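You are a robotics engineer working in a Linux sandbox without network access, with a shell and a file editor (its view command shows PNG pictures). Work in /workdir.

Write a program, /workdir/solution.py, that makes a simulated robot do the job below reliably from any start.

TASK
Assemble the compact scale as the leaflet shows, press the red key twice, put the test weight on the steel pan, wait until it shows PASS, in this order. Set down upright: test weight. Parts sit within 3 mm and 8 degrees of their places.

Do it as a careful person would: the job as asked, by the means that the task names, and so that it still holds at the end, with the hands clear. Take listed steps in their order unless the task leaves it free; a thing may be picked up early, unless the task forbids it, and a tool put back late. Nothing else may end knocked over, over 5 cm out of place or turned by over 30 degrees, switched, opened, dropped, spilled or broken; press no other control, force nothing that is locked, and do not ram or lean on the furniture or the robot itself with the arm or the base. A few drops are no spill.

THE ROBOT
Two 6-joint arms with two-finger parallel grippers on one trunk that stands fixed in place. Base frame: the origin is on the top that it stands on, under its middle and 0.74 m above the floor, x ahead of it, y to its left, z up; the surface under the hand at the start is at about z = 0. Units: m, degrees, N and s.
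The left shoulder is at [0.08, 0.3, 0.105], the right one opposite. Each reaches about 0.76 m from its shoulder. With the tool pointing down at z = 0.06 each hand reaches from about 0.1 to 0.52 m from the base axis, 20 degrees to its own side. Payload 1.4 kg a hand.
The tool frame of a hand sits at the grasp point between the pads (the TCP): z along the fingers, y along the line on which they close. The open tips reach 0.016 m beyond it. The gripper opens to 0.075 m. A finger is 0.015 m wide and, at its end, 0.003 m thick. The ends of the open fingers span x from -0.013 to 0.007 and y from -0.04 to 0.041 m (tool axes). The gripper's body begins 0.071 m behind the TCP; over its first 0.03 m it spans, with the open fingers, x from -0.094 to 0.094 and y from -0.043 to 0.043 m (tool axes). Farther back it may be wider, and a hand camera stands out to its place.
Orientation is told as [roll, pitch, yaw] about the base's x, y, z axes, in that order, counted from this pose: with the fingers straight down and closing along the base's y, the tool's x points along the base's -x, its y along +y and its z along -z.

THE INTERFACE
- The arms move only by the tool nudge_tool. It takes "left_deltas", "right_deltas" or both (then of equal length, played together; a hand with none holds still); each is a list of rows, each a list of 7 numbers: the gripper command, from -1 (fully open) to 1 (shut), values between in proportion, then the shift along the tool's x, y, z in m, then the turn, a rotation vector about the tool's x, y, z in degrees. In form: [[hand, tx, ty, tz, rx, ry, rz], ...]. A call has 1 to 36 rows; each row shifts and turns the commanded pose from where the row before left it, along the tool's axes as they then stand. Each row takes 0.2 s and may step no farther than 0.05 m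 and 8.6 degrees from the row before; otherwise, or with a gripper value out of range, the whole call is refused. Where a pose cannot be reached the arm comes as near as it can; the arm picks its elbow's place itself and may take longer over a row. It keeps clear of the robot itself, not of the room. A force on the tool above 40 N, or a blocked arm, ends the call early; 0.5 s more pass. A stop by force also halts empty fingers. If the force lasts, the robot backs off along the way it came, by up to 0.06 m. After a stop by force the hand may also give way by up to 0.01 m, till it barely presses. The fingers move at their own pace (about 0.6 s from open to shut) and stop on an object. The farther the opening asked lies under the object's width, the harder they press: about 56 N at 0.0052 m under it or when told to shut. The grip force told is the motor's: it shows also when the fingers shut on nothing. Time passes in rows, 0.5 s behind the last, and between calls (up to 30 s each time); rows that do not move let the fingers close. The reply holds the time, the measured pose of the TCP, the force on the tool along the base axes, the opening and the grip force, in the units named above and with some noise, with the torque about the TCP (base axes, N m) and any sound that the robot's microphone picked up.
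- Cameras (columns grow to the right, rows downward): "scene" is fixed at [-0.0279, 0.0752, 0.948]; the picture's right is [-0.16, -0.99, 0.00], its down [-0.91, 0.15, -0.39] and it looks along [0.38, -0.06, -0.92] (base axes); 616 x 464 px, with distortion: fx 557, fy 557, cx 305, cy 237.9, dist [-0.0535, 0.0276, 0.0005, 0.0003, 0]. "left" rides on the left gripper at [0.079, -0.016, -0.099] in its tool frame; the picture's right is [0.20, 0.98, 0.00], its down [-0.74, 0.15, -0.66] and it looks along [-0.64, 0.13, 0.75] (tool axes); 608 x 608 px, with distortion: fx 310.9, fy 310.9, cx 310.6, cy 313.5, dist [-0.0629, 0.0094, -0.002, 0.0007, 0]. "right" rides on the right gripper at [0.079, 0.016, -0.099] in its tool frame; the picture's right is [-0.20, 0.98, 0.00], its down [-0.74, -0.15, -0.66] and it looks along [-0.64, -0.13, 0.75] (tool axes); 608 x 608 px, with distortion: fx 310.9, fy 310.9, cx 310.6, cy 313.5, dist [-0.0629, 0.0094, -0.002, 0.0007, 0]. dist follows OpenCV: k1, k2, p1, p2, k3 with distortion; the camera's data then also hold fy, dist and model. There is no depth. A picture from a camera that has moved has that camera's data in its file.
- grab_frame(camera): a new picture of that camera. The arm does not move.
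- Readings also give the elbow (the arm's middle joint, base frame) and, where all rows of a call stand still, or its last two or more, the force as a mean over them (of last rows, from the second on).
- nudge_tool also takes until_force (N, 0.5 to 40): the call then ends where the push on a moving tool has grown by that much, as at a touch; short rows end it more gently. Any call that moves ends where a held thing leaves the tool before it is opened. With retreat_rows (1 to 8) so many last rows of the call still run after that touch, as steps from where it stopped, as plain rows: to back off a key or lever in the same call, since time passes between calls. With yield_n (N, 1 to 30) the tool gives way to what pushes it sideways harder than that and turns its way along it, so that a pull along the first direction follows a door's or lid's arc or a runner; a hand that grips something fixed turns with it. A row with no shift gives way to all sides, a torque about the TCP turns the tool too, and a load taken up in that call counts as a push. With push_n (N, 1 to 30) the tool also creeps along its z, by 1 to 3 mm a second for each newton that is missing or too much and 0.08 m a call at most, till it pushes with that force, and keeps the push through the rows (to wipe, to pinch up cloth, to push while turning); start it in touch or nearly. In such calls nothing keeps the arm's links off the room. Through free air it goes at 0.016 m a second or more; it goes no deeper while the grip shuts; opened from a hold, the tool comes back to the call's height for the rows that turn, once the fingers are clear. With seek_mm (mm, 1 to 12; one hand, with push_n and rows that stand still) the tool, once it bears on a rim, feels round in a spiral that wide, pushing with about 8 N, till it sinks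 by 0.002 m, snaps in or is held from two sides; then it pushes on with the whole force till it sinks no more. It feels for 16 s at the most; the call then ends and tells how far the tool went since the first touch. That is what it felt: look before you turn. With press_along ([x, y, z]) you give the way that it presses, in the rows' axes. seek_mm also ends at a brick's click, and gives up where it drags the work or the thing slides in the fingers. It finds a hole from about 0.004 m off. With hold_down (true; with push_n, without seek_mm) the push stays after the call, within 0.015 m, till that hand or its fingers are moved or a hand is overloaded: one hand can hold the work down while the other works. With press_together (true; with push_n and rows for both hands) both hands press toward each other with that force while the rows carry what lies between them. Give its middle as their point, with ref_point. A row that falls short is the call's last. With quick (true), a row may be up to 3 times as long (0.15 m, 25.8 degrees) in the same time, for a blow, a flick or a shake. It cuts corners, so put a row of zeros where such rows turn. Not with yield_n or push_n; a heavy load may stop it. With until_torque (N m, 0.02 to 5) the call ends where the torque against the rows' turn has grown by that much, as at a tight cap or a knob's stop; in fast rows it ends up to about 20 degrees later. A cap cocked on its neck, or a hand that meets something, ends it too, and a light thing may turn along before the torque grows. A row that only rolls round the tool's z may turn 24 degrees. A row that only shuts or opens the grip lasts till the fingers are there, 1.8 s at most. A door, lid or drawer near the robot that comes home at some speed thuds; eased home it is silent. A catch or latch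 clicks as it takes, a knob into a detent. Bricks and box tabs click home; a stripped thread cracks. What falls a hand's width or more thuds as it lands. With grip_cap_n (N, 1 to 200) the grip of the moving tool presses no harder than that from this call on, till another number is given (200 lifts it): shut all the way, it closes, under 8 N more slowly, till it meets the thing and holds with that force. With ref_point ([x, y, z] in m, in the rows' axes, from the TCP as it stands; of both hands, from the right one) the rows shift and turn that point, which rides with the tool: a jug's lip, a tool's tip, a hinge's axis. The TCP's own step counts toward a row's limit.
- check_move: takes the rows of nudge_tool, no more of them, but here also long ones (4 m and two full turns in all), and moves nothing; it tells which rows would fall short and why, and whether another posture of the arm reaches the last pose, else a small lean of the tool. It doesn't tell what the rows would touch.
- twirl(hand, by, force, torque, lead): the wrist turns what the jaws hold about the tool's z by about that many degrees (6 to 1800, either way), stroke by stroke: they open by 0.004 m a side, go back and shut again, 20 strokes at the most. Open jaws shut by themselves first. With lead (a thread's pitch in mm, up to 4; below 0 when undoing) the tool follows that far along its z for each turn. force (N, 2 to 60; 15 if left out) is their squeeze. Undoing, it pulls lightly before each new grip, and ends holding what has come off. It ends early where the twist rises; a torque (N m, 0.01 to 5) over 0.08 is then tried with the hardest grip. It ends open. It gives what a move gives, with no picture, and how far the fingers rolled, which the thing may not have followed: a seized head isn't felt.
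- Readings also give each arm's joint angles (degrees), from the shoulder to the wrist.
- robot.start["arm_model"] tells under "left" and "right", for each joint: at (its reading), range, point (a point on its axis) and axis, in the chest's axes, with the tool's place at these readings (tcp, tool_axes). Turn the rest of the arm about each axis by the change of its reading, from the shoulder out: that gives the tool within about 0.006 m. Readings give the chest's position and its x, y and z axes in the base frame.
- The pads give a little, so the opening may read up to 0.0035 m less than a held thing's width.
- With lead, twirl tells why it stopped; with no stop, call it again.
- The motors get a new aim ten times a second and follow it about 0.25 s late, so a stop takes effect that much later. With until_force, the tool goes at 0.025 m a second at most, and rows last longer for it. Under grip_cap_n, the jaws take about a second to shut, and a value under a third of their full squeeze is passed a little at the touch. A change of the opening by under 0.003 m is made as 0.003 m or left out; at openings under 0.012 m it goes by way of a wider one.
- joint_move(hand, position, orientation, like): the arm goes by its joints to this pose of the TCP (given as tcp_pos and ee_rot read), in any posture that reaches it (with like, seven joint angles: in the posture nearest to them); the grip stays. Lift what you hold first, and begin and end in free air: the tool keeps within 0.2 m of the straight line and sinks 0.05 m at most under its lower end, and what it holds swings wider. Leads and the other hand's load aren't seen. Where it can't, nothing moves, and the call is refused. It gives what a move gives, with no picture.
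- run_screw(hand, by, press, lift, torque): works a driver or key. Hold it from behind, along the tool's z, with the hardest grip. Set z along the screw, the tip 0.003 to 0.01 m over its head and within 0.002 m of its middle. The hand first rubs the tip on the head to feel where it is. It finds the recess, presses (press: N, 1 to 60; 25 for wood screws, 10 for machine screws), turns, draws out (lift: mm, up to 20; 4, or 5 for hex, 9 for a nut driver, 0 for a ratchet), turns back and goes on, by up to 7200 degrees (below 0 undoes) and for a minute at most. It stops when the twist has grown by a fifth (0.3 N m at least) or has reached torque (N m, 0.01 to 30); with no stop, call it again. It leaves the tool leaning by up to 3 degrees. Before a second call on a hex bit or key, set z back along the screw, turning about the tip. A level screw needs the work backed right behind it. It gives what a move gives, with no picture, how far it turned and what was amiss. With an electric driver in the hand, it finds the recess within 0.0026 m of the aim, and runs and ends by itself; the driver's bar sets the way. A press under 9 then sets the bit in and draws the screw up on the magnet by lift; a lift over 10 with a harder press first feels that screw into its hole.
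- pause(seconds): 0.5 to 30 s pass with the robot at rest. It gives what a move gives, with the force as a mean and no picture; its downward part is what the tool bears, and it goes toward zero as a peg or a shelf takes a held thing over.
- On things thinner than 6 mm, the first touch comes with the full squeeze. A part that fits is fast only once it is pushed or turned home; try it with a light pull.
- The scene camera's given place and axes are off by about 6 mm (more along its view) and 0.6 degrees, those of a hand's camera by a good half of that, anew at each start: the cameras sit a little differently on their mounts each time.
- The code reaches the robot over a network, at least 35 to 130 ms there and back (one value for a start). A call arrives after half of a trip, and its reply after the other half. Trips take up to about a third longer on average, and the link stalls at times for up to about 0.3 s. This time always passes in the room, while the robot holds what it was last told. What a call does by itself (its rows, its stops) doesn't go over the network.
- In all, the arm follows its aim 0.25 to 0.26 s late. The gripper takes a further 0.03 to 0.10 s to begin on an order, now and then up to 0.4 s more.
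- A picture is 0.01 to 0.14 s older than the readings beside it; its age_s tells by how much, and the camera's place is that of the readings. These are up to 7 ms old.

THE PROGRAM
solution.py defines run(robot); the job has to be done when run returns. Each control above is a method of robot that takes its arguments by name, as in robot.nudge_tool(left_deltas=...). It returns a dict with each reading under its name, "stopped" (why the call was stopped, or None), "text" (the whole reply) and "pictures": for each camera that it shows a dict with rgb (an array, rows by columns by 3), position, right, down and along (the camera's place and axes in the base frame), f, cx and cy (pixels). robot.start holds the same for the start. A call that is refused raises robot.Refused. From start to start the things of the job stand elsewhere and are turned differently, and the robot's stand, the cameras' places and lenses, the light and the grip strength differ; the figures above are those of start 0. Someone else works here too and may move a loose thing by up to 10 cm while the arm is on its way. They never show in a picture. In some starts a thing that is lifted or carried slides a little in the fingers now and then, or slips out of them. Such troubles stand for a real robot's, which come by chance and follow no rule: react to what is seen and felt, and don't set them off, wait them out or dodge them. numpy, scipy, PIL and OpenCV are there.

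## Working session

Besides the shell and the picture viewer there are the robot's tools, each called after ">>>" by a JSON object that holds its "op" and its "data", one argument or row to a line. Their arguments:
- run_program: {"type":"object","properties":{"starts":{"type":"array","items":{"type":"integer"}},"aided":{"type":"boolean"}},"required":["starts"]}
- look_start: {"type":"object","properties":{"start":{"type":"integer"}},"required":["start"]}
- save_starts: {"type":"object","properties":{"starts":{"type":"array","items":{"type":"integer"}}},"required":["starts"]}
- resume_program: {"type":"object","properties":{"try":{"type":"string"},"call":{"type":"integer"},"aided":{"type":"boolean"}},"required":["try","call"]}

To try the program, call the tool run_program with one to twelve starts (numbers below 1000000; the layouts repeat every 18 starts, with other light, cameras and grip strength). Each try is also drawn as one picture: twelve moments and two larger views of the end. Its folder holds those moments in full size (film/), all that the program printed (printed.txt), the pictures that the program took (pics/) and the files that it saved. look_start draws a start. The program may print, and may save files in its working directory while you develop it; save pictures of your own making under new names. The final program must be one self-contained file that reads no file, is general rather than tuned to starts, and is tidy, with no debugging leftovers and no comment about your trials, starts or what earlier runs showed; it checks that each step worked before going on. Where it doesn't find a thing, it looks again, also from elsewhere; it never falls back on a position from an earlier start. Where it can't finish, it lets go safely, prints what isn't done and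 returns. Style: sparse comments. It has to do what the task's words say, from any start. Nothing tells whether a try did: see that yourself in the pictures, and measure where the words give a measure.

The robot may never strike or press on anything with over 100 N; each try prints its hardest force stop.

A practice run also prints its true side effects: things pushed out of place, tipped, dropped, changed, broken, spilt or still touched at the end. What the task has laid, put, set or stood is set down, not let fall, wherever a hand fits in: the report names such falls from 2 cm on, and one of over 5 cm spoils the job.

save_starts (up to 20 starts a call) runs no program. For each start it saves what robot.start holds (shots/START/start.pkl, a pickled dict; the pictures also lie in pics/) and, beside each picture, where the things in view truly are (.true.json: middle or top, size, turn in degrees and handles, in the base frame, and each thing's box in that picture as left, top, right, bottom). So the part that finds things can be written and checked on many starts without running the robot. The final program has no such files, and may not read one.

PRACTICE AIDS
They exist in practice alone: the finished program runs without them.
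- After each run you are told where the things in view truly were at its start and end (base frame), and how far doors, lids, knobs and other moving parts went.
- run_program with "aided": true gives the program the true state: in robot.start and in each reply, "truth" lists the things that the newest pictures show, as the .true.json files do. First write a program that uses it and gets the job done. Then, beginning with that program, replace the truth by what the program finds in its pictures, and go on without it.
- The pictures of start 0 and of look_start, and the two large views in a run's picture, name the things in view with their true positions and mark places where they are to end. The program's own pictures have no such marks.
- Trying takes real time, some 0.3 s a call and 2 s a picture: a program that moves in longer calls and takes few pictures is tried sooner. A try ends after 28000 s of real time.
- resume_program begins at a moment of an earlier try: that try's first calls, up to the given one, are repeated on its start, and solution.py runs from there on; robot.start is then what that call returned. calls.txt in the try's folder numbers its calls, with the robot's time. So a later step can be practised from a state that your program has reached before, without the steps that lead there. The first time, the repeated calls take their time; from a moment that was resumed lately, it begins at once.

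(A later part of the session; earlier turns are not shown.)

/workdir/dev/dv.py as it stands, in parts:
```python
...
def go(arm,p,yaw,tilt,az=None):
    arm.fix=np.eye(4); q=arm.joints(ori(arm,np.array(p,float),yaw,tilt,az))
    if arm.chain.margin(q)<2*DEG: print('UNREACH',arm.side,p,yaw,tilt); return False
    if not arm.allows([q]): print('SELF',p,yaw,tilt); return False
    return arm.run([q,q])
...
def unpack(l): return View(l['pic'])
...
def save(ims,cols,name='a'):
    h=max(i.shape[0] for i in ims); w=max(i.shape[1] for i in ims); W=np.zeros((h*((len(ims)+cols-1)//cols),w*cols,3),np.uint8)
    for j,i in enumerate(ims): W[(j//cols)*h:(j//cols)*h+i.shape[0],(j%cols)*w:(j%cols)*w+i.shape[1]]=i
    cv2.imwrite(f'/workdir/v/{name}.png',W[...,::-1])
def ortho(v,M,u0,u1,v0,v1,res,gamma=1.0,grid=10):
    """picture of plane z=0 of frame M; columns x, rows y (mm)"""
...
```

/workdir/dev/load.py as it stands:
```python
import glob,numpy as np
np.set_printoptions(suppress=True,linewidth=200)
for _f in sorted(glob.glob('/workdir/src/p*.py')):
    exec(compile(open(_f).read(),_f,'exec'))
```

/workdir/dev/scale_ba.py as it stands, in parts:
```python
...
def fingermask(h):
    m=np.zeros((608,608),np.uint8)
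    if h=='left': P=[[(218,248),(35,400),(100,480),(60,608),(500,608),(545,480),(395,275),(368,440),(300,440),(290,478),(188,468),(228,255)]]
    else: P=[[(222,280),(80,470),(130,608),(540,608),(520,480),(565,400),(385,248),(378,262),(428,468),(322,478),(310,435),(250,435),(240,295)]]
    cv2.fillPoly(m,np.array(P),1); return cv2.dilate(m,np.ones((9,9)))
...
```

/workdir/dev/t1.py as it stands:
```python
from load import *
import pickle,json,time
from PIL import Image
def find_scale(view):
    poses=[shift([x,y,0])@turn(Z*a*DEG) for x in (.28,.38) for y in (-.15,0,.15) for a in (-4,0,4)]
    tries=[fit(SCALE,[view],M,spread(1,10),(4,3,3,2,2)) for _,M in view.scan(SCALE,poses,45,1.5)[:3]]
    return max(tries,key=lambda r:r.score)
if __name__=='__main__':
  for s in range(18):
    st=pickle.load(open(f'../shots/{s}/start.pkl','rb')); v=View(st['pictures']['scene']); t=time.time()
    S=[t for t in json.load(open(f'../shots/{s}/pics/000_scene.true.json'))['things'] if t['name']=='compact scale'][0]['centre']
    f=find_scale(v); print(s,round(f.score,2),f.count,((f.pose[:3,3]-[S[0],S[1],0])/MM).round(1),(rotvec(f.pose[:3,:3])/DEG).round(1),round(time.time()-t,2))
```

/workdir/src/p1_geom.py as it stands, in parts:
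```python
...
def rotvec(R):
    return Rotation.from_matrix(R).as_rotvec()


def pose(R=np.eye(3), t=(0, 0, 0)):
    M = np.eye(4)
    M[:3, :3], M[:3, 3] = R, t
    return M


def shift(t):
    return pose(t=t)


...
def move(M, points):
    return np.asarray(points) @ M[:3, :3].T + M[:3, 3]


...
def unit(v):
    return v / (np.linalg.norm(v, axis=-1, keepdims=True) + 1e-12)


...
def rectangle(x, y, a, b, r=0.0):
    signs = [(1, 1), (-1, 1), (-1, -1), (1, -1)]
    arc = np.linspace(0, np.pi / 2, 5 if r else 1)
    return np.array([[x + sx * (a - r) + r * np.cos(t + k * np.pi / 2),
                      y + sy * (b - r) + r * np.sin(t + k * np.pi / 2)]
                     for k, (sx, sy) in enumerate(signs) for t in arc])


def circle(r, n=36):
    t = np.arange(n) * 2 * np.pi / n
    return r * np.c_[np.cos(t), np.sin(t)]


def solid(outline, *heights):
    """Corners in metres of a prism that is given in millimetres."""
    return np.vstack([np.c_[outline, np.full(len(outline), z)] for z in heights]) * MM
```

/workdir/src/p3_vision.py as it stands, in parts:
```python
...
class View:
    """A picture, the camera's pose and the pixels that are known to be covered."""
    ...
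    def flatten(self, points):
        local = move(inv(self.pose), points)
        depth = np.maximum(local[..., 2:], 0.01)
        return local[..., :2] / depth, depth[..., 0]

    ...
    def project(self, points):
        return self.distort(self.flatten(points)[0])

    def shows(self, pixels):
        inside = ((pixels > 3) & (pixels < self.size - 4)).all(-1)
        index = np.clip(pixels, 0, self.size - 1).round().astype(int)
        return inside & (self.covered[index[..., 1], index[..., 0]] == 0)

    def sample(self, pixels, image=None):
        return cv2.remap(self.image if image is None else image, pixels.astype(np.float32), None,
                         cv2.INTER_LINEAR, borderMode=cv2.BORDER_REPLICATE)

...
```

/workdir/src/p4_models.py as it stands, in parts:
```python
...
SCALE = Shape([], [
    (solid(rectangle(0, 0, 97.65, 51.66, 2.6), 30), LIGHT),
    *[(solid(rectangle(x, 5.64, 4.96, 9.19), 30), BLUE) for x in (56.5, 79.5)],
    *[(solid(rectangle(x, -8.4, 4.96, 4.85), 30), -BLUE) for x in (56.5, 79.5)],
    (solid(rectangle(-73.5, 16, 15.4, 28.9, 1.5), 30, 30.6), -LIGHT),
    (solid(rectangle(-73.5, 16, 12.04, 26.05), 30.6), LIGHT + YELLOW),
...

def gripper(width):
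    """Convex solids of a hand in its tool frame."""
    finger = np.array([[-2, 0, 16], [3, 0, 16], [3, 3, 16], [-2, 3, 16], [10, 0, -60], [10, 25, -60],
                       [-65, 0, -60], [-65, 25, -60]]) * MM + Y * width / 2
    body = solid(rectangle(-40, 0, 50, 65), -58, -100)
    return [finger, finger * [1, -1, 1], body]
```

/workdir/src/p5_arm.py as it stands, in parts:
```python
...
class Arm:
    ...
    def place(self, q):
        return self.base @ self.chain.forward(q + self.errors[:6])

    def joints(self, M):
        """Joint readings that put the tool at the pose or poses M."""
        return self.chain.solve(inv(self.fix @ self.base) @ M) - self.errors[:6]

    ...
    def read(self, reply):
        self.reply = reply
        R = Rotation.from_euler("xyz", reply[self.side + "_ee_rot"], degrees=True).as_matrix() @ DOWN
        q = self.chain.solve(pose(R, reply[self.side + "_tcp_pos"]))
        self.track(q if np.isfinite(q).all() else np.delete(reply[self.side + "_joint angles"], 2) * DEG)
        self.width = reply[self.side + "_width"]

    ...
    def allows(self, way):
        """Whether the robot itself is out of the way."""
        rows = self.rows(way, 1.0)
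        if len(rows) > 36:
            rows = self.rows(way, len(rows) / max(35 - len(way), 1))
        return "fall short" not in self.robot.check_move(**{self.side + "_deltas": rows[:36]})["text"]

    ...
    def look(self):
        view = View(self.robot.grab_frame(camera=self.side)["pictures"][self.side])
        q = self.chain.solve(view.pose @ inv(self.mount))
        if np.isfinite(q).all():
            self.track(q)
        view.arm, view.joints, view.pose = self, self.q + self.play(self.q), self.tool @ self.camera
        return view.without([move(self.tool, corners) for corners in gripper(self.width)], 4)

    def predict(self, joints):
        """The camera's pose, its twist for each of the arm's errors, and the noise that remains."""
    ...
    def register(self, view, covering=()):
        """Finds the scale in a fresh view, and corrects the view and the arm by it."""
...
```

View /workdir/v/a.png

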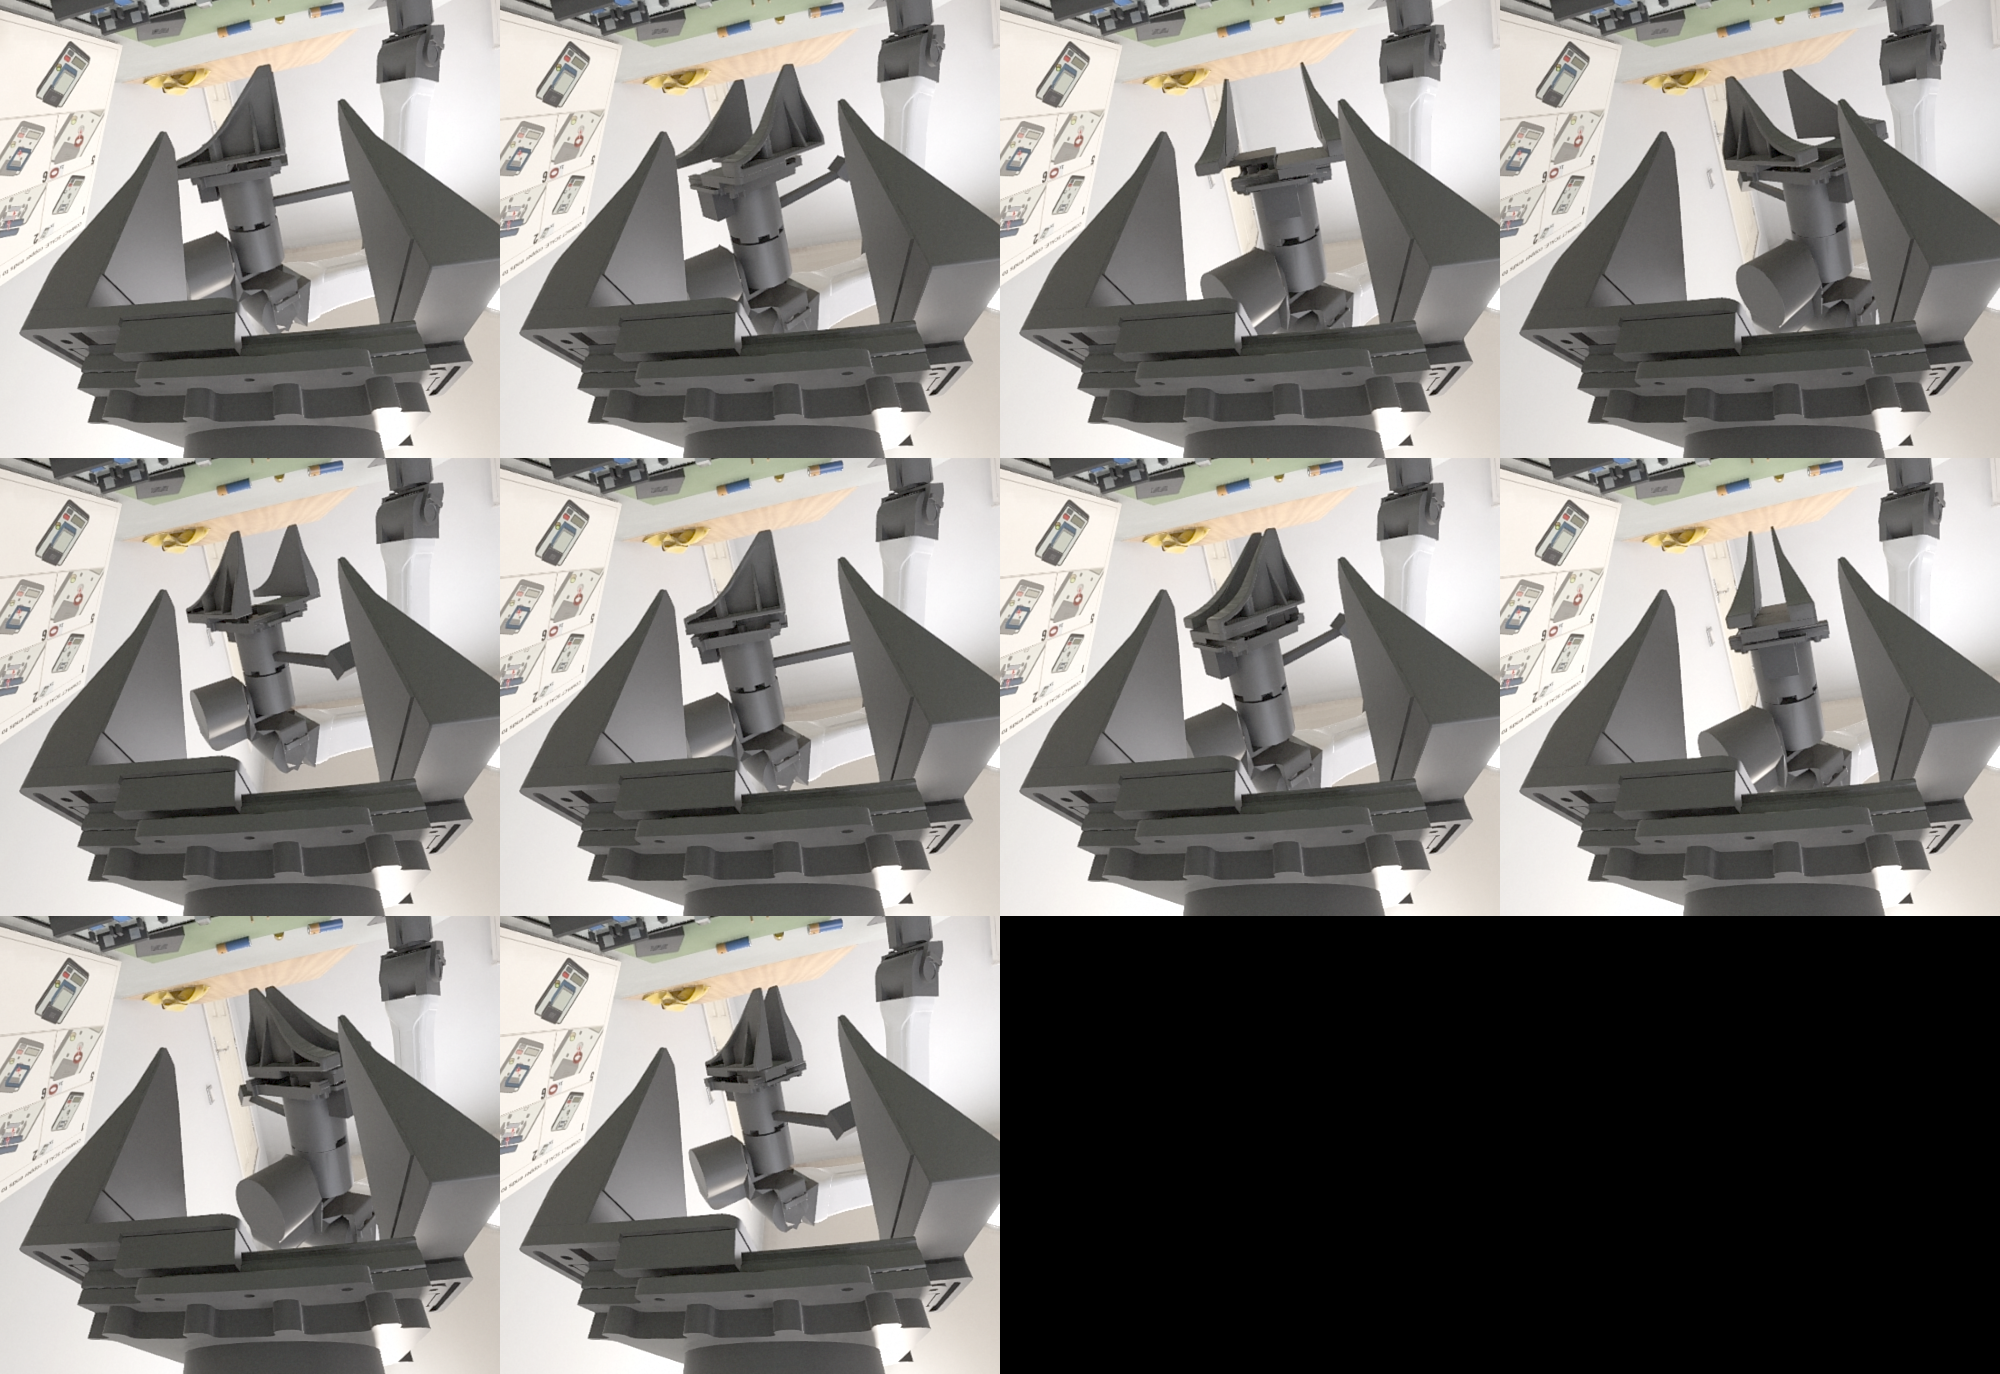

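```bash
cd /workdir/dev; cat > g1.py <<'E'
from dv import *
D=pickle.load(open('../runs/008_start1/log.pkl','rb')); L=[l for l in D['L'] if l['tag']=='side']
def xz(y): return pose(np.array([X,Z,-Y]).T,[0,y,0])
def yz(x): return pose(np.array([Y,Z,X]).T,[x,0,0])
O=[l for l in D['L'] if l['tag']=='open']
ims=[ortho(unpack(L[5]),L[5]['other']@xz(-.012),-130,110,-220,30,.4,.6),ortho(unpack(L[7]),L[7]['other']@yz(-.003),-120,120,-220,30,.4,.6),ortho(unpack(L[2]),L[2]['other']@yz(-.003),-120,120,-220,30,.4,.6),
 ortho(unpack(O[0]),O[0]['tool']@xz(.0375),-70,30,-75,25,1/6,.6,5),ortho(unpack(O[6]),O[6]['tool']@xz(-.0375),-70,30,-75,25,1/6,.6,5),ortho(unpack(L[7]),L[7]['other']@yz(-.003),-50,50,-75,25,1/6,.6,5)]
print([l['ow'] for l in L],[l['width'] for l in O])
save(ims,3)
E
python g1.py
```

```text
[0.075, 0.075, 0.075, 0.075, 0.075, 0.0195, 0.0195, 0.0195, 0.0195, 0.0195] [0.075, 0.06, 0.045, 0.03, 0.015, 0.0, 0.075, 0.06, 0.045, 0.03, 0.015, 0.0]
```

View /workdir/v/a.png

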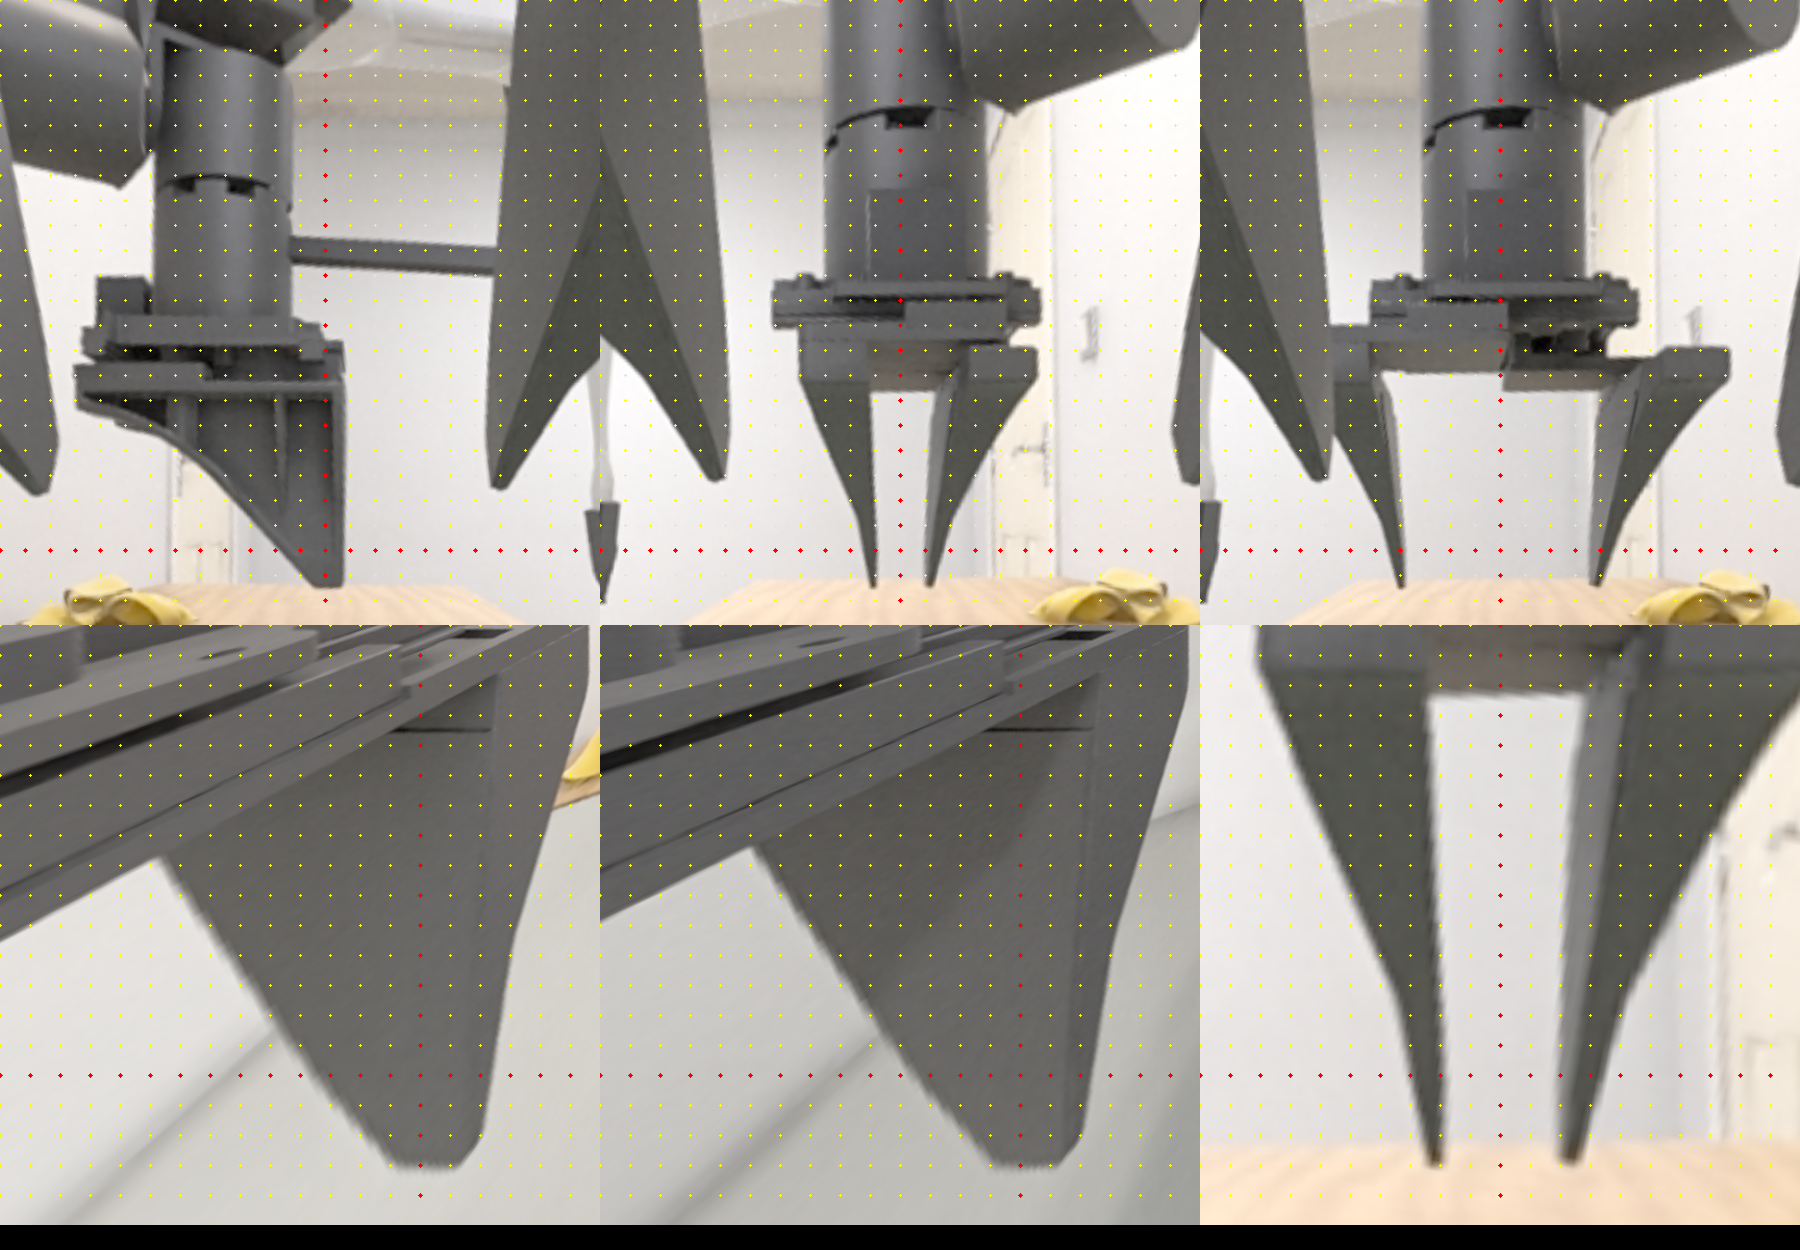

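```bash
cd /workdir/dev; cat > g2.py <<'E'
from dv import *
C=pickle.load(open('cal.pkl','rb')); Vs=[]
for s in (10,8,15):
    D=pickle.load(open(f'../runs/007_start{s}/log.pkl','rb')); L=D.get('cal_l',[])+D['cal']
    for l,c in zip(L,C[s]['cal']):
        if c['good']>.85:
            v=View(l['pic']); v.pose=inv(c['M']); v.s=s; v.side=l['h']; v.image=v.image.astype(np.uint8)
            T=v.pose@inv(inv(c['cam'])@c['cam']); 
            import scale_ba; v.covered=scale_ba.fingermask(l['h']); Vs.append(v)
pickle.dump([v.__dict__ for v in Vs],open('sv.pkl','wb')); print(len(Vs))
E
python g2.py; cat >> dv.py <<'E'
def loadviews(f):
    out=[]
    for d in pickle.load(open(f,'rb')):
        v=View.__new__(View); v.__dict__=d; out.append(v)
    return out
def stack(Vs,M,u0,u1,v0,v1,res,gamma=1.0,grid=10,maxd=9):
    U,V=np.meshgrid(np.arange(u0,u1,res),np.arange(v0,v1,res)); P=move(M,np.stack([U,V,0*U],-1)*MM); A=[]
    for v in Vs:
        uv=v.project(P); ok=v.shows(uv)&(v.flatten(P)[1]<maxd)&(v.flatten(P)[1]>.03)
        if ok.mean()>.05: im=v.sample(uv).astype(np.float16); im[~ok]=np.nan; A.append(im)
    A=np.sort(np.array(A),0); n=np.isfinite(A).sum(0); im=np.nan_to_num(np.take_along_axis(A,(n//2)[None],0)[0]).astype(np.float32)
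    im=(255*(im/255)**gamma).astype(np.uint8)
    for u in range(int(np.ceil(u0/grid))*grid,u1,grid):
        for w in range(int(np.ceil(v0/grid))*grid,v1,grid):
            cv2.circle(im,(int(round((u-u0)/res)),int(round((w-v0)/res))),2 if u%(5*grid)==0 and w%(5*grid)==0 else 1,(255,0,0) if u%(5*grid)==0 or w%(5*grid)==0 else (255,255,0),-1)
    return im
E
cat > g3.py <<'E'
from dv import *
Vs=[v for v in loadviews('sv.pkl') if v.s==10]
a=stack(Vs,shift([0,0,.0165]),-150,200,-280,280,.6); b=stack(Vs,shift([0,0,.009]),-150,200,-280,280,.6); c=stack(Vs,shift([0,0,.0]),-150,200,-280,280,.6)
save([a,b,c],3)
E
python g3.py
```

```text
120
```

View /workdir/v/a.png

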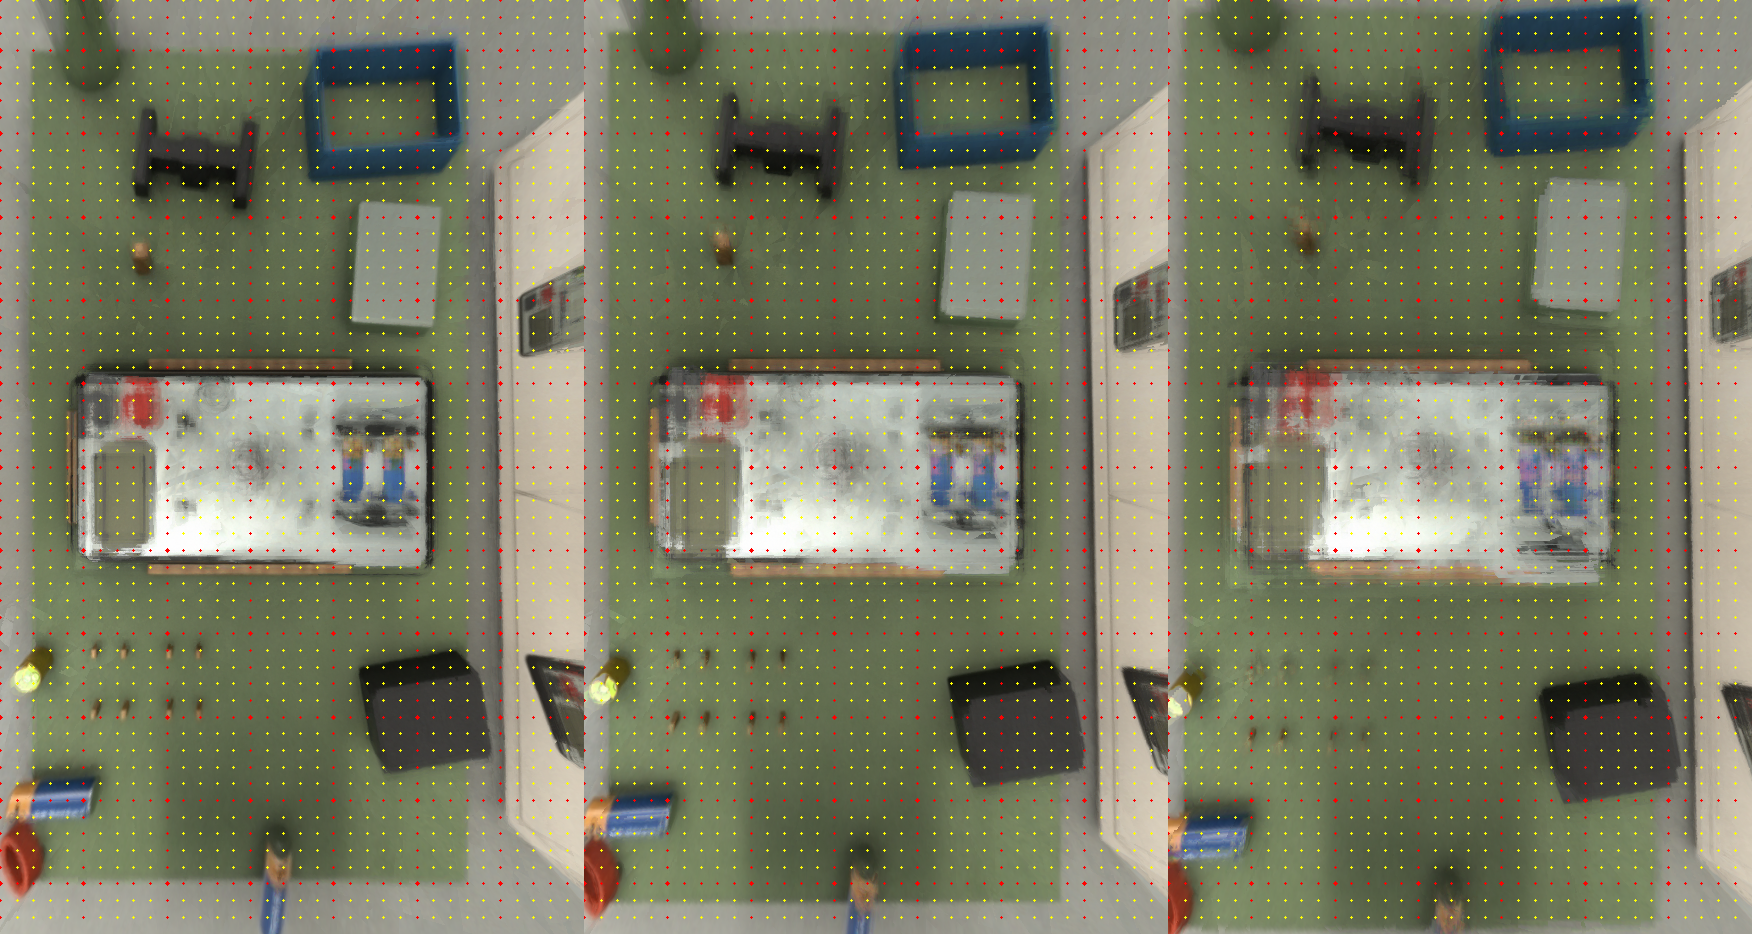

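```bash
cd /workdir/dev; cat > g3.py <<'E'
from dv import *
Vs=loadviews('sv.pkl')
ims=[stack(Vs,shift([0,0,.030]),-45,15,-55,15,.12,1,5,.2)]+[stack(Vs,shift([0,0,z*MM]),-22,14,-18,18,.12,1,5,.2) for z in (39,41,48,50)]
a=np.vstack([np.hstack(ims[1:3]),np.hstack(ims[3:5])])
b=[stack(Vs,shift([0,0,z*MM]),40,96,-35,35,.12,.7,5,.22) for z in (36,40)]
save([ims[0],a[:,:]]+b,2)
E
python g3.py
```

```text
(no output)
```

View /workdir/v/a.png

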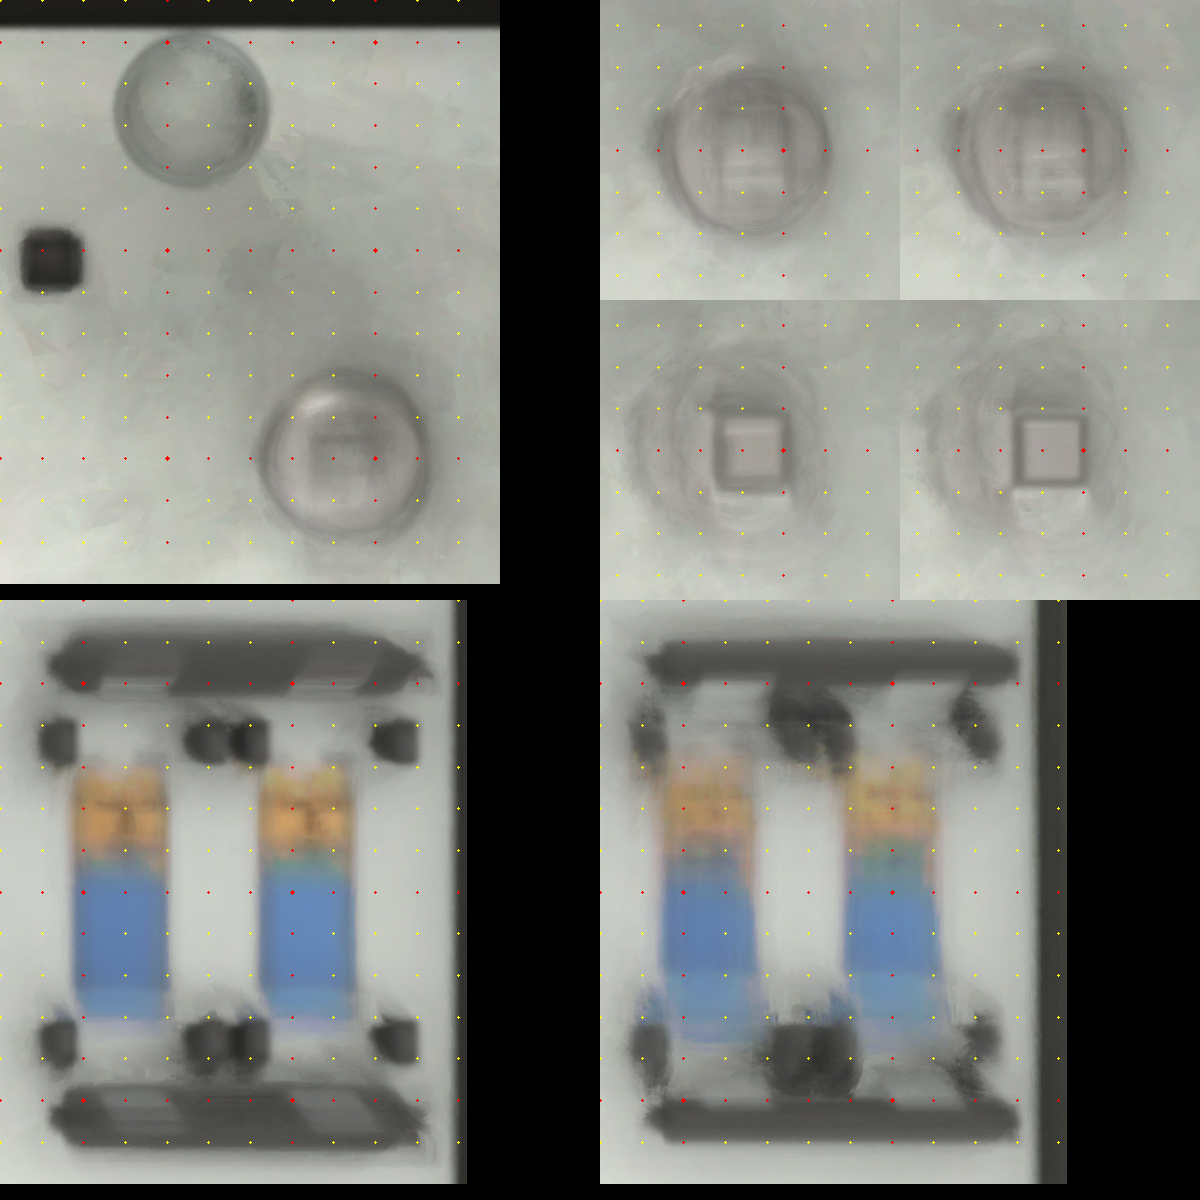

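```bash
cd /workdir/src; python - <<'E'
s=open('p4_models.py').read()
s=s[:s.index('def gripper')]+'''KEY = np.array([-63, -34, 33.5]) * MM
PEGS = [solid(rectangle(x, y, 2, 2), 9, 18) for x in (-93, -75, -49, -31) for y in (110, 145)]
PEGS += [solid(rectangle(-65, -125, 4.5, 4.5), 9, 23), solid(rectangle(0, 0, 111, 34), 9, 17),
         solid(rectangle(0, 0, 61, 65), 9, 17)]
BODY = solid(rectangle(0, 0, 103, 57, 8), 9, 30)
FITTINGS = [corners for corners, _ in SCALE.marks[7:]]
FITTINGS += [solid(circle(10) + [-4, 0], 30, 39), solid(rectangle(-4, 0, 4.5, 4.5), 30, 50)]
FITTINGS += [solid(rectangle(x, y, 1.6, 2.2), 30, 38) for x in (47.6, 65.4, 70.6, 88.4) for y in (-18, 18)]
LEAFLET = [solid(rectangle(300 + z / 5, 0, 152 - z / 5, 290), 0, z + 12) for z in range(0, 265, 12)]

# A finger's sections from its tip up: z, its back edge in x, its front edge, its thickness.
FINGER = np.array([[16, -3.5, 4.5, 2.3], [11, -7, 7, 3.2], [0, -15, 7, 5.3], [-12, -24, 7, 7.6],
                   [-36, -44, 7, 18], [-48, -65, 7, 24], [-58, -94, 7, 29], [-72, -94, 7, 35]])


def finger(width, heights):
    """Corners of one finger's sections at the given heights."""
    back, front, thick = (np.interp(-np.asarray(heights), -FINGER[:, 0], FINGER[:, k]) for k in (1, 2, 3))
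    corners = [np.c_[x, y + width / 2 / MM, heights] for x in (back, front) for y in (0 * thick, thick)]
    return np.stack(corners, 1) * MM


def gripper(width):
    """Convex solids of a hand in its tool frame."""
    sections = finger(width, FINGER[:, 0])
    pieces = [sections[a:b].reshape(-1, 3) for a, b in ((0, 4), (3, 5), (4, 8))]
    return pieces + [p * [1, -1, 1] for p in pieces] + [solid(rectangle(-43, 0, 51, 51), -70, -95)]


def skin(width, side):
    """Points all over a hand and its camera, in its tool frame."""
    heights = [16, 13, 10, 6, 2, -3, -8, -14, -21, -28, -36, -43, -50, -58]
    points = []
    for back, outer_back, front, outer_front in finger(width, heights):
        count = int((front - back)[0] / (3 * MM + (0.016 - back[2]) / 7)) + 2
        points += [np.linspace(back, front, count), np.linspace(outer_back, outer_front, count)]
    points = np.vstack(points)
    camera = 16 if side == "right" else -16
    rest = [solid(rectangle(x, 0, 0, y), -70, -92) for x in (-97, -43, 10) for y in (0, 25, 52, 36 + width / 2 / MM)]
    rest += [solid(circle(r, 8) + [x, y], *z) for r, x, y, z in (
        (33, -44, 0, (-120, -150)), (55, -44, 0, (-170, -200)), (0, 79, camera, (-92,)),
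        (20, 81, camera, (-90,)), (32, 86, camera, (-102, -130)))]
    return np.unique(np.vstack([points, points * [1, -1, 1], *rest]), axis=0)

'''
open('p4_models.py','w').write(s)
E
cat > p6_terrain.py <<'E'

# ---------------------------------------------------------------- free space

class Terrain:
    """Heights of all that stands on the table, in cells of one millimetre."""

    CORNER, CELLS = np.array([-0.5, -0.7]), (900, 1400)
    WIDENINGS = (1, 3, 9)

    def __init__(self, solids):
        self.heights = np.zeros(self.CELLS, np.float32)
        for corners in sorted(solids, key=lambda c: c[:, 2].max()):
            hull = cv2.convexHull(((corners[:, :2] - self.CORNER)[:, ::-1] * 8 / MM).round().astype(np.int32))
            cv2.fillConvexPoly(self.heights, hull, float(corners[:, 2].max()), cv2.LINE_8, 3)
        self.widened = [cv2.dilate(self.heights, disc(r)) for r in self.WIDENINGS]

    def cells(self, points):
        index = np.clip((points[..., :2] - self.CORNER) / MM + 0.5, 0, np.array(self.CELLS) - 1).astype(int)
        return index[..., 0], index[..., 1]

    def gaps(self, poses, points):
        """For each pose and each widening, how high the lowest of the points stays."""
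        gaps = [np.zeros((0, len(self.widened)))]
        for first in range(0, len(poses), 500):
            M = poses[first:first + 500]
            placed = points @ M[:, :3, :3].transpose(0, 2, 1) + M[:, None, :3, 3]
            cells = self.cells(placed)
            gaps.append(np.stack([(placed[..., 2] - heights[cells]).min(1) for heights in self.widened], 1))
        return np.vstack(gaps)

    def risk(self, poses, points):
        gaps = self.gaps(poses, points)
        return np.where(gaps[:, 0] < 0.3 * MM, np.inf, (gaps[:, 1:] < 0.3 * MM) @ [2.0, 0.7])


def disc(radius):
    return cv2.getStructuringElement(cv2.MORPH_ELLIPSE, (2 * radius + 1, 2 * radius + 1))


def leanings(tilts, step):
    """Rotations by the given angles about level axes, all round."""
    axes = circle(1, 360 // step)
    return [np.eye(3)] + [rot([*axis * tilt * DEG, 0]) for tilt in tilts for axis in axes]


def strain(arm, tools):
    """How near its limits the arm is at each tool pose; infinite out of reach."""
    q = arm.joints(tools)
    margin = arm.chain.margin(q) / DEG
    stretch = np.nan_to_num(q[..., 2] / DEG)
    return np.where((margin > 2) & (stretch > 22), np.maximum(0, 1 - margin / 10) + np.maximum(0, 2 - stretch / 25), np.inf)


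def raised(arm, M, height, inward):
    """Joint angles above the pose M, leaning outward and drawing in no more than needed."""
    out = unit((M[:3, 3] - arm.foot[:3, 3]) * [1, 1, 0])
    options = sorted(itertools.product(range(0, 45, 4), np.arange(inward, 0.15, 0.02)), key=lambda o: o[0] + 250 * o[1])
    tools = np.array([pose(rot(np.cross(out, Z) * lean * DEG) @ M[:3, :3], M[:3, 3] + height * Z - pull * out)
                      for lean, pull in options])
    q = arm.joints(tools)
    good = np.flatnonzero(arm.chain.margin(q) > 1.5 * DEG)
    return q[good[0]] if len(good) else None


def route(arm, goal, terrain, points):
    """Joint angles that lead to the goal with the tool's points well above the terrain, or None."""
    start = arm.tool
    needed = min(15 * MM, *terrain.gaps(np.array([start, goal]), points)[:, 2] - 2 * MM)
    low = min(start[2, 3], goal[2, 3])
    for inward, rise in itertools.product((0, 0.06), (0, 0.025, 0.05, 0.08, 0.12)):
        way = [raised(arm, M, max(0, low + rise - M[2, 3]), inward) for M in (start, goal)] + [arm.joints(goal)]
        if any(q is None for q in way):
            continue
        path = [np.linspace(a, b, int(np.abs(b - a).max() / DEG / 1.2) + 2) for a, b in zip([arm.q] + way, way)]
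        gaps = [terrain.gaps(np.array([arm.fix @ arm.place(q) for q in leg]), points)[:, 2].min() for leg in path]
        if min(gaps) >= needed and gaps[1] >= 10 * MM and arm.allows(way):
            return way
    return None


def vantages(arm, point, distance, terrain, earlier=(), slant=15):
    """Tool poses, best first, from which the camera sees the point from a new direction."""
    ray = arm.camera[:3, :3] @ unit(np.array([0, -0.42, 1]))
    R = np.array([lean @ rot(Z * yaw * DEG) @ DOWN for lean in leanings((15, 30), 45) for yaw in range(0, 360, 20)])
    sights = R @ ray
    tools = np.tile(np.eye(4), (len(R), 1, 1))
    tools[:, :3, :3], tools[:, :3, 3] = R, point - distance * sights - R @ arm.camera[:3, 3]
    cost = strain(arm, tools) + ((np.arccos(-sights[:, 2]) / DEG - slant) / 12) ** 2 + 5 * (1 + R[:, 2, 2])
    cost += np.nan_to_num(np.abs(arm.joints(tools) - arm.q).max(1)) / 2
    for view in earlier:
        apart = np.arccos(np.clip(sights @ unit(point - view.pose[:3, 3]), -1, 1))
        cost += 6 * np.maximum(0, 1 - apart / (45 * DEG))
    cost[terrain.gaps(tools, skin(arm.opening, arm.side))[:, 2] < 12 * MM] = np.inf
    return [tools[k] for k in np.argsort(cost)[:40:4] if np.isfinite(cost[k])]

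E
cd ..; cat >> dev/dv.py <<'E'
def fixed(base):
    robot=[solid(circle(60),0,600)]+[c for y in (-300,300) for c in (solid(rectangle(60,y,40,102),0,20),solid(circle(52)+[60,y],0,110))]
    return [solid(rectangle(0,0,135,260),0,9),BODY,*PEGS,*FITTINGS,*LEAFLET,*[move(base,c) for c in robot]]
def visit(arm,tools,terrain):
    arm.fix=np.eye(4)
    for M in tools:
        way=route(arm,M,terrain,skin(arm.opening,arm.side))
        if way is not None:
            arm.run(way+[way[-1]]); return True
    return False
def packv(v,**k):
    d={a:b for a,b in v.__dict__.items() if a not in('arm','image','covered')}; d['side']=v.arm.side; d['camera']=v.arm.camera
    d['png']=cv2.imencode('.png',v.image.astype(np.uint8))[1]; d['cov']=cv2.imencode('.png',v.covered)[1]; d.update(k); return d
def unpackv(d):
    v=View.__new__(View); v.__dict__=dict(d); v.image=cv2.imdecode(d['png'],-1).astype(np.float32); v.covered=cv2.imdecode(d['cov'],-1); return v
E
cat > solution.py <<'E'
import sys; sys.path.insert(0,'/workdir/dev')
from dv import *
def run(robot):
    t0=time.time()
    S=find_scale(View(robot.start['pictures']['scene'])).pose; base=inv(pose(rot(Z*rotvec(S[:3,:3])[2]),S[:3,3]*[1,1,0]))
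    arms=[Arm(robot,s,base) for s in SIDES]; T=Terrain(fixed(base)+[solid(rectangle(-30,0,230,420),0,72)]); views=[]; truth=[t for t in robot.start['truth']]
    T2=Terrain(fixed(base)); park=[a.tool for a in arms]; parkq=[a.q.copy() for a in arms]
    for a,sg,pq in zip(arms,(1,-1),parkq):
        for p,yaw,tilt,az in (((0,.04,.135),-80,20,-40),((-.04,-.0,.12),-140,15,-70),((0,-.02,.11),-30,25,-60),((.05,0,.11),10,10,-40),((.03,.03,.135),40,25,0)):
            if go(a,[p[0],p[1]*sg,p[2]],yaw*sg,tilt,az*sg):
                v=a.look(); ok=a.register(v); v.tag='cal'; views.append(v)
                if not ok: print('CAL',v.score)
        for x,y in ((-.15,.06),(-.12,.25),(.04,.28),(.04,.14),(-.05,.17)):
            if visit(a,vantages(a,np.array([x,y*sg,.01]),.25,T,slant=10),T):
                v=a.look(); a.register(v); v.tag='survey'; views.append(v)
            else: print('no view',x,y*sg)
        a.run([pq])
    tr=robot.grab_frame(camera='scene')['truth']; seen={}
    for t in truth+tr:
        if 'centre' in t: seen[t['name'],tuple(np.round(t['centre'],2))]=t
    Sc=np.array([t['centre'] for t in seen.values() if t['name']=='compact scale'][0])*[1,1,0]
    things=[t for t in seen.values() if t['name'] in('penlight battery','battery cover','bubble level','dust seal','pan guard','pan support','steel pan','test weight')]
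    T3=Terrain(fixed(base)+[solid(circle(t['size'][1]*700)+(t['centre']-Sc)[:2]*1000,0,t['foot_top_z'][1]*1000) for t in things])
    for a,sg,pq in zip(arms,(1,-1),parkq):
        for t in things:
            c=t['centre']-Sc
            if (t['centre'][1]>0)!=(sg>0): continue
            mine=[]
            for k in range(2):
                if visit(a,vantages(a,c,.165+max(0,c[2]-.02)*1.5,T3,mine,28),T3):
                    v=a.look(); v.tag='close'; v.thing=t; mine.append(v)
                else: print('no close',t['name'],k)
            views+=mine
        a.run([raised(a,a.tool,.06,0),pq])
    for v in views: v.pose=v.arm.predict(v.joints)[0]
    tr=robot.grab_frame(camera='scene')['truth']
    pickle.dump(dict(V=[packv(v) for v in views],things=things,end=tr,S=Sc,base=base),open('log.pkl','wb')); print(len(things),len(views),round(time.time()-t0),[len(a.sightings) for a in arms])
E
```

```text
(no output)
```

>>> {"op": "run_program", "data": {
  "starts": [0,5],
  "aided": true
}}

```text
start 0: the program ran to its end; ended at 137 s after 117 calls; force stops 0; side effects: none; picture: runs/009_start0/film.png
truly, at the start (base frame, m): dust seal middle [0.294, 0.112, 0.014], turned -132.0 degrees; steel pan middle [0.475, -0.143, 0.014], turned 24.0 degrees; pan guard middle [0.366, -0.26, 0.018], turned 0.0 degrees; penlight battery middle [0.276, 0.171, 0.016], turned 159.0 degrees; penlight battery middle [0.367, 0.162, 0.016], turned -155.0 degrees; battery cover middle [0.48, 0.168, 0.018], turned 166.0 degrees; bubble level middle [0.241, 0.227, 0.017], turned 112.0 degrees; pan support middle [0.303, -0.123, 0.019], turned -90.0 degrees; red key middle [0.305, -0.032, 0.031], slid to -0.0 (shut 0.0, open 0.002); test weight middle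 [0.184, -0.187, 0.019], turned -88.0 degrees; steel pan top [0.475, -0.143, 0.019], turned 24.0 degrees; compact scale middle [0.368, 0.002, 0.03], turned -90.0 degrees; grey key middle [0.282, -0.032, 0.031], slid to -0.0 (shut 0.0, open 0.002); scale job board middle [0.368, 0.002, 0.012], turned -90.0 degrees; leaflet middle [0.628, 0.002, 0.133], turned -90.0 degrees
truly, at the end (base frame, m): dust seal middle [0.294, 0.112, 0.014], turned -132.0 degrees; steel pan middle [0.475, -0.143, 0.014], turned 24.0 degrees; pan guard middle [0.366, -0.26, 0.018], turned 0.0 degrees; penlight battery middle [0.276, 0.171, 0.016], turned 159.0 degrees; penlight battery middle [0.367, 0.162, 0.016], turned -155.0 degrees; battery cover middle [0.48, 0.168, 0.018], turned 166.0 degrees; bubble level middle [0.241, 0.227, 0.017], turned 112.0 degrees; pan support middle [0.303, -0.123, 0.019], turned -90.0 degrees; red key middle [0.305, -0.032, 0.031], slid to -0.0 (shut 0.0, open 0.002); test weight middle [0.184, -0.187, 0.019], turned -88.0 degrees; steel pan top [0.475, -0.143, 0.019], turned 24.0 degrees; compact scale middle [0.368, 0.002, 0.03], turned -90.0 degrees; grey key middle [0.282, -0.032, 0.031], slid to -0.0 (shut 0.0, open 0.002); scale job board middle [0.368, 0.002, 0.012], turned -90.0 degrees; leaflet middle [0.628, 0.002, 0.133], turned -90.0 degrees
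truly, parts that move: red key slides from 0 (shut) to 2 (open) mm: -0 at the start, -0 to -0 on the way, -0 at the end; grey key slides from 0 (shut) to 2 (open) mm: -0 at the start, -0 to -0 on the way, -0 at the end
UNREACH left [0.05, 0, 0.11] 10 10
9 37 113 [6, 7]

start 5: the program ran to its end; ended at 152 s after 120 calls; force stops 0; side effects: none; picture: runs/009_start5/film.png
truly, at the start (base frame, m): dust seal middle [0.174, 0.154, 0.01], turned -118.0 degrees; steel pan middle [0.42, -0.124, 0.014], turned 51.0 degrees; pan guard middle [0.424, -0.235, 0.018], turned 162.0 degrees; penlight battery middle [0.246, 0.311, 0.007], turned -48.0 degrees; penlight battery middle [0.251, 0.208, 0.016], turned 55.0 degrees; battery cover middle [0.351, 0.277, 0.015], turned -29.0 degrees; bubble level middle [0.164, -0.082, 0.008], turned -88.0 degrees; pan support middle [0.31, -0.196, 0.016], turned 5.0 degrees; red key middle [0.255, -0.032, 0.031], slid to -0.0 (shut 0.0, open 0.002); test weight middle [0.223, -0.145, 0.042], turned -74.0 degrees; steel pan top [0.42, -0.124, 0.019], turned 51.0 degrees; compact scale middle [0.318, 0.002, 0.03], turned -90.0 degrees; leaflet middle [0.581, 0.071, 0.133], turned -91.0 degrees; scale job board middle [0.318, 0.002, 0.012], turned -90.0 degrees; grey key middle [0.232, -0.032, 0.031], slid to -0.0 (shut 0.0, open 0.002)
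truly, at the end (base frame, m): dust seal middle [0.174, 0.154, 0.01], turned -118.0 degrees; steel pan middle [0.42, -0.124, 0.014], turned 51.0 degrees; pan guard middle [0.424, -0.235, 0.018], turned 162.0 degrees; penlight battery middle [0.246, 0.311, 0.007], turned -48.0 degrees; penlight battery middle [0.251, 0.208, 0.016], turned 55.0 degrees; battery cover middle [0.351, 0.277, 0.015], turned -29.0 degrees; bubble level middle [0.164, -0.082, 0.008], turned -88.0 degrees; pan support middle [0.31, -0.196, 0.016], turned 5.0 degrees; red key middle [0.255, -0.032, 0.031], slid to -0.0 (shut 0.0, open 0.002); test weight middle [0.223, -0.145, 0.042], turned -74.0 degrees; steel pan top [0.42, -0.124, 0.019], turned 51.0 degrees; compact scale middle [0.318, 0.002, 0.03], turned -90.0 degrees; leaflet middle [0.581, 0.071, 0.133], turned -91.0 degrees; scale job board middle [0.318, 0.002, 0.012], turned -90.0 degrees; grey key middle [0.232, -0.032, 0.031], slid to -0.0 (shut 0.0, open 0.002)
truly, parts that move: red key slides from 0 (shut) to 2 (open) mm: -0 at the start, -0 to -0 on the way, -0 at the end; grey key slides from 0 (shut) to 2 (open) mm: -0 at the start, -0 to -0 on the way, -0 at the end
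CAL 0.3107454017424976
CAL 0.3212045169385194
CAL 0.15629984051036683
CAL 0.5472370766488414
CAL 0.47704918032786886
9 38 127 [2, 8]
```

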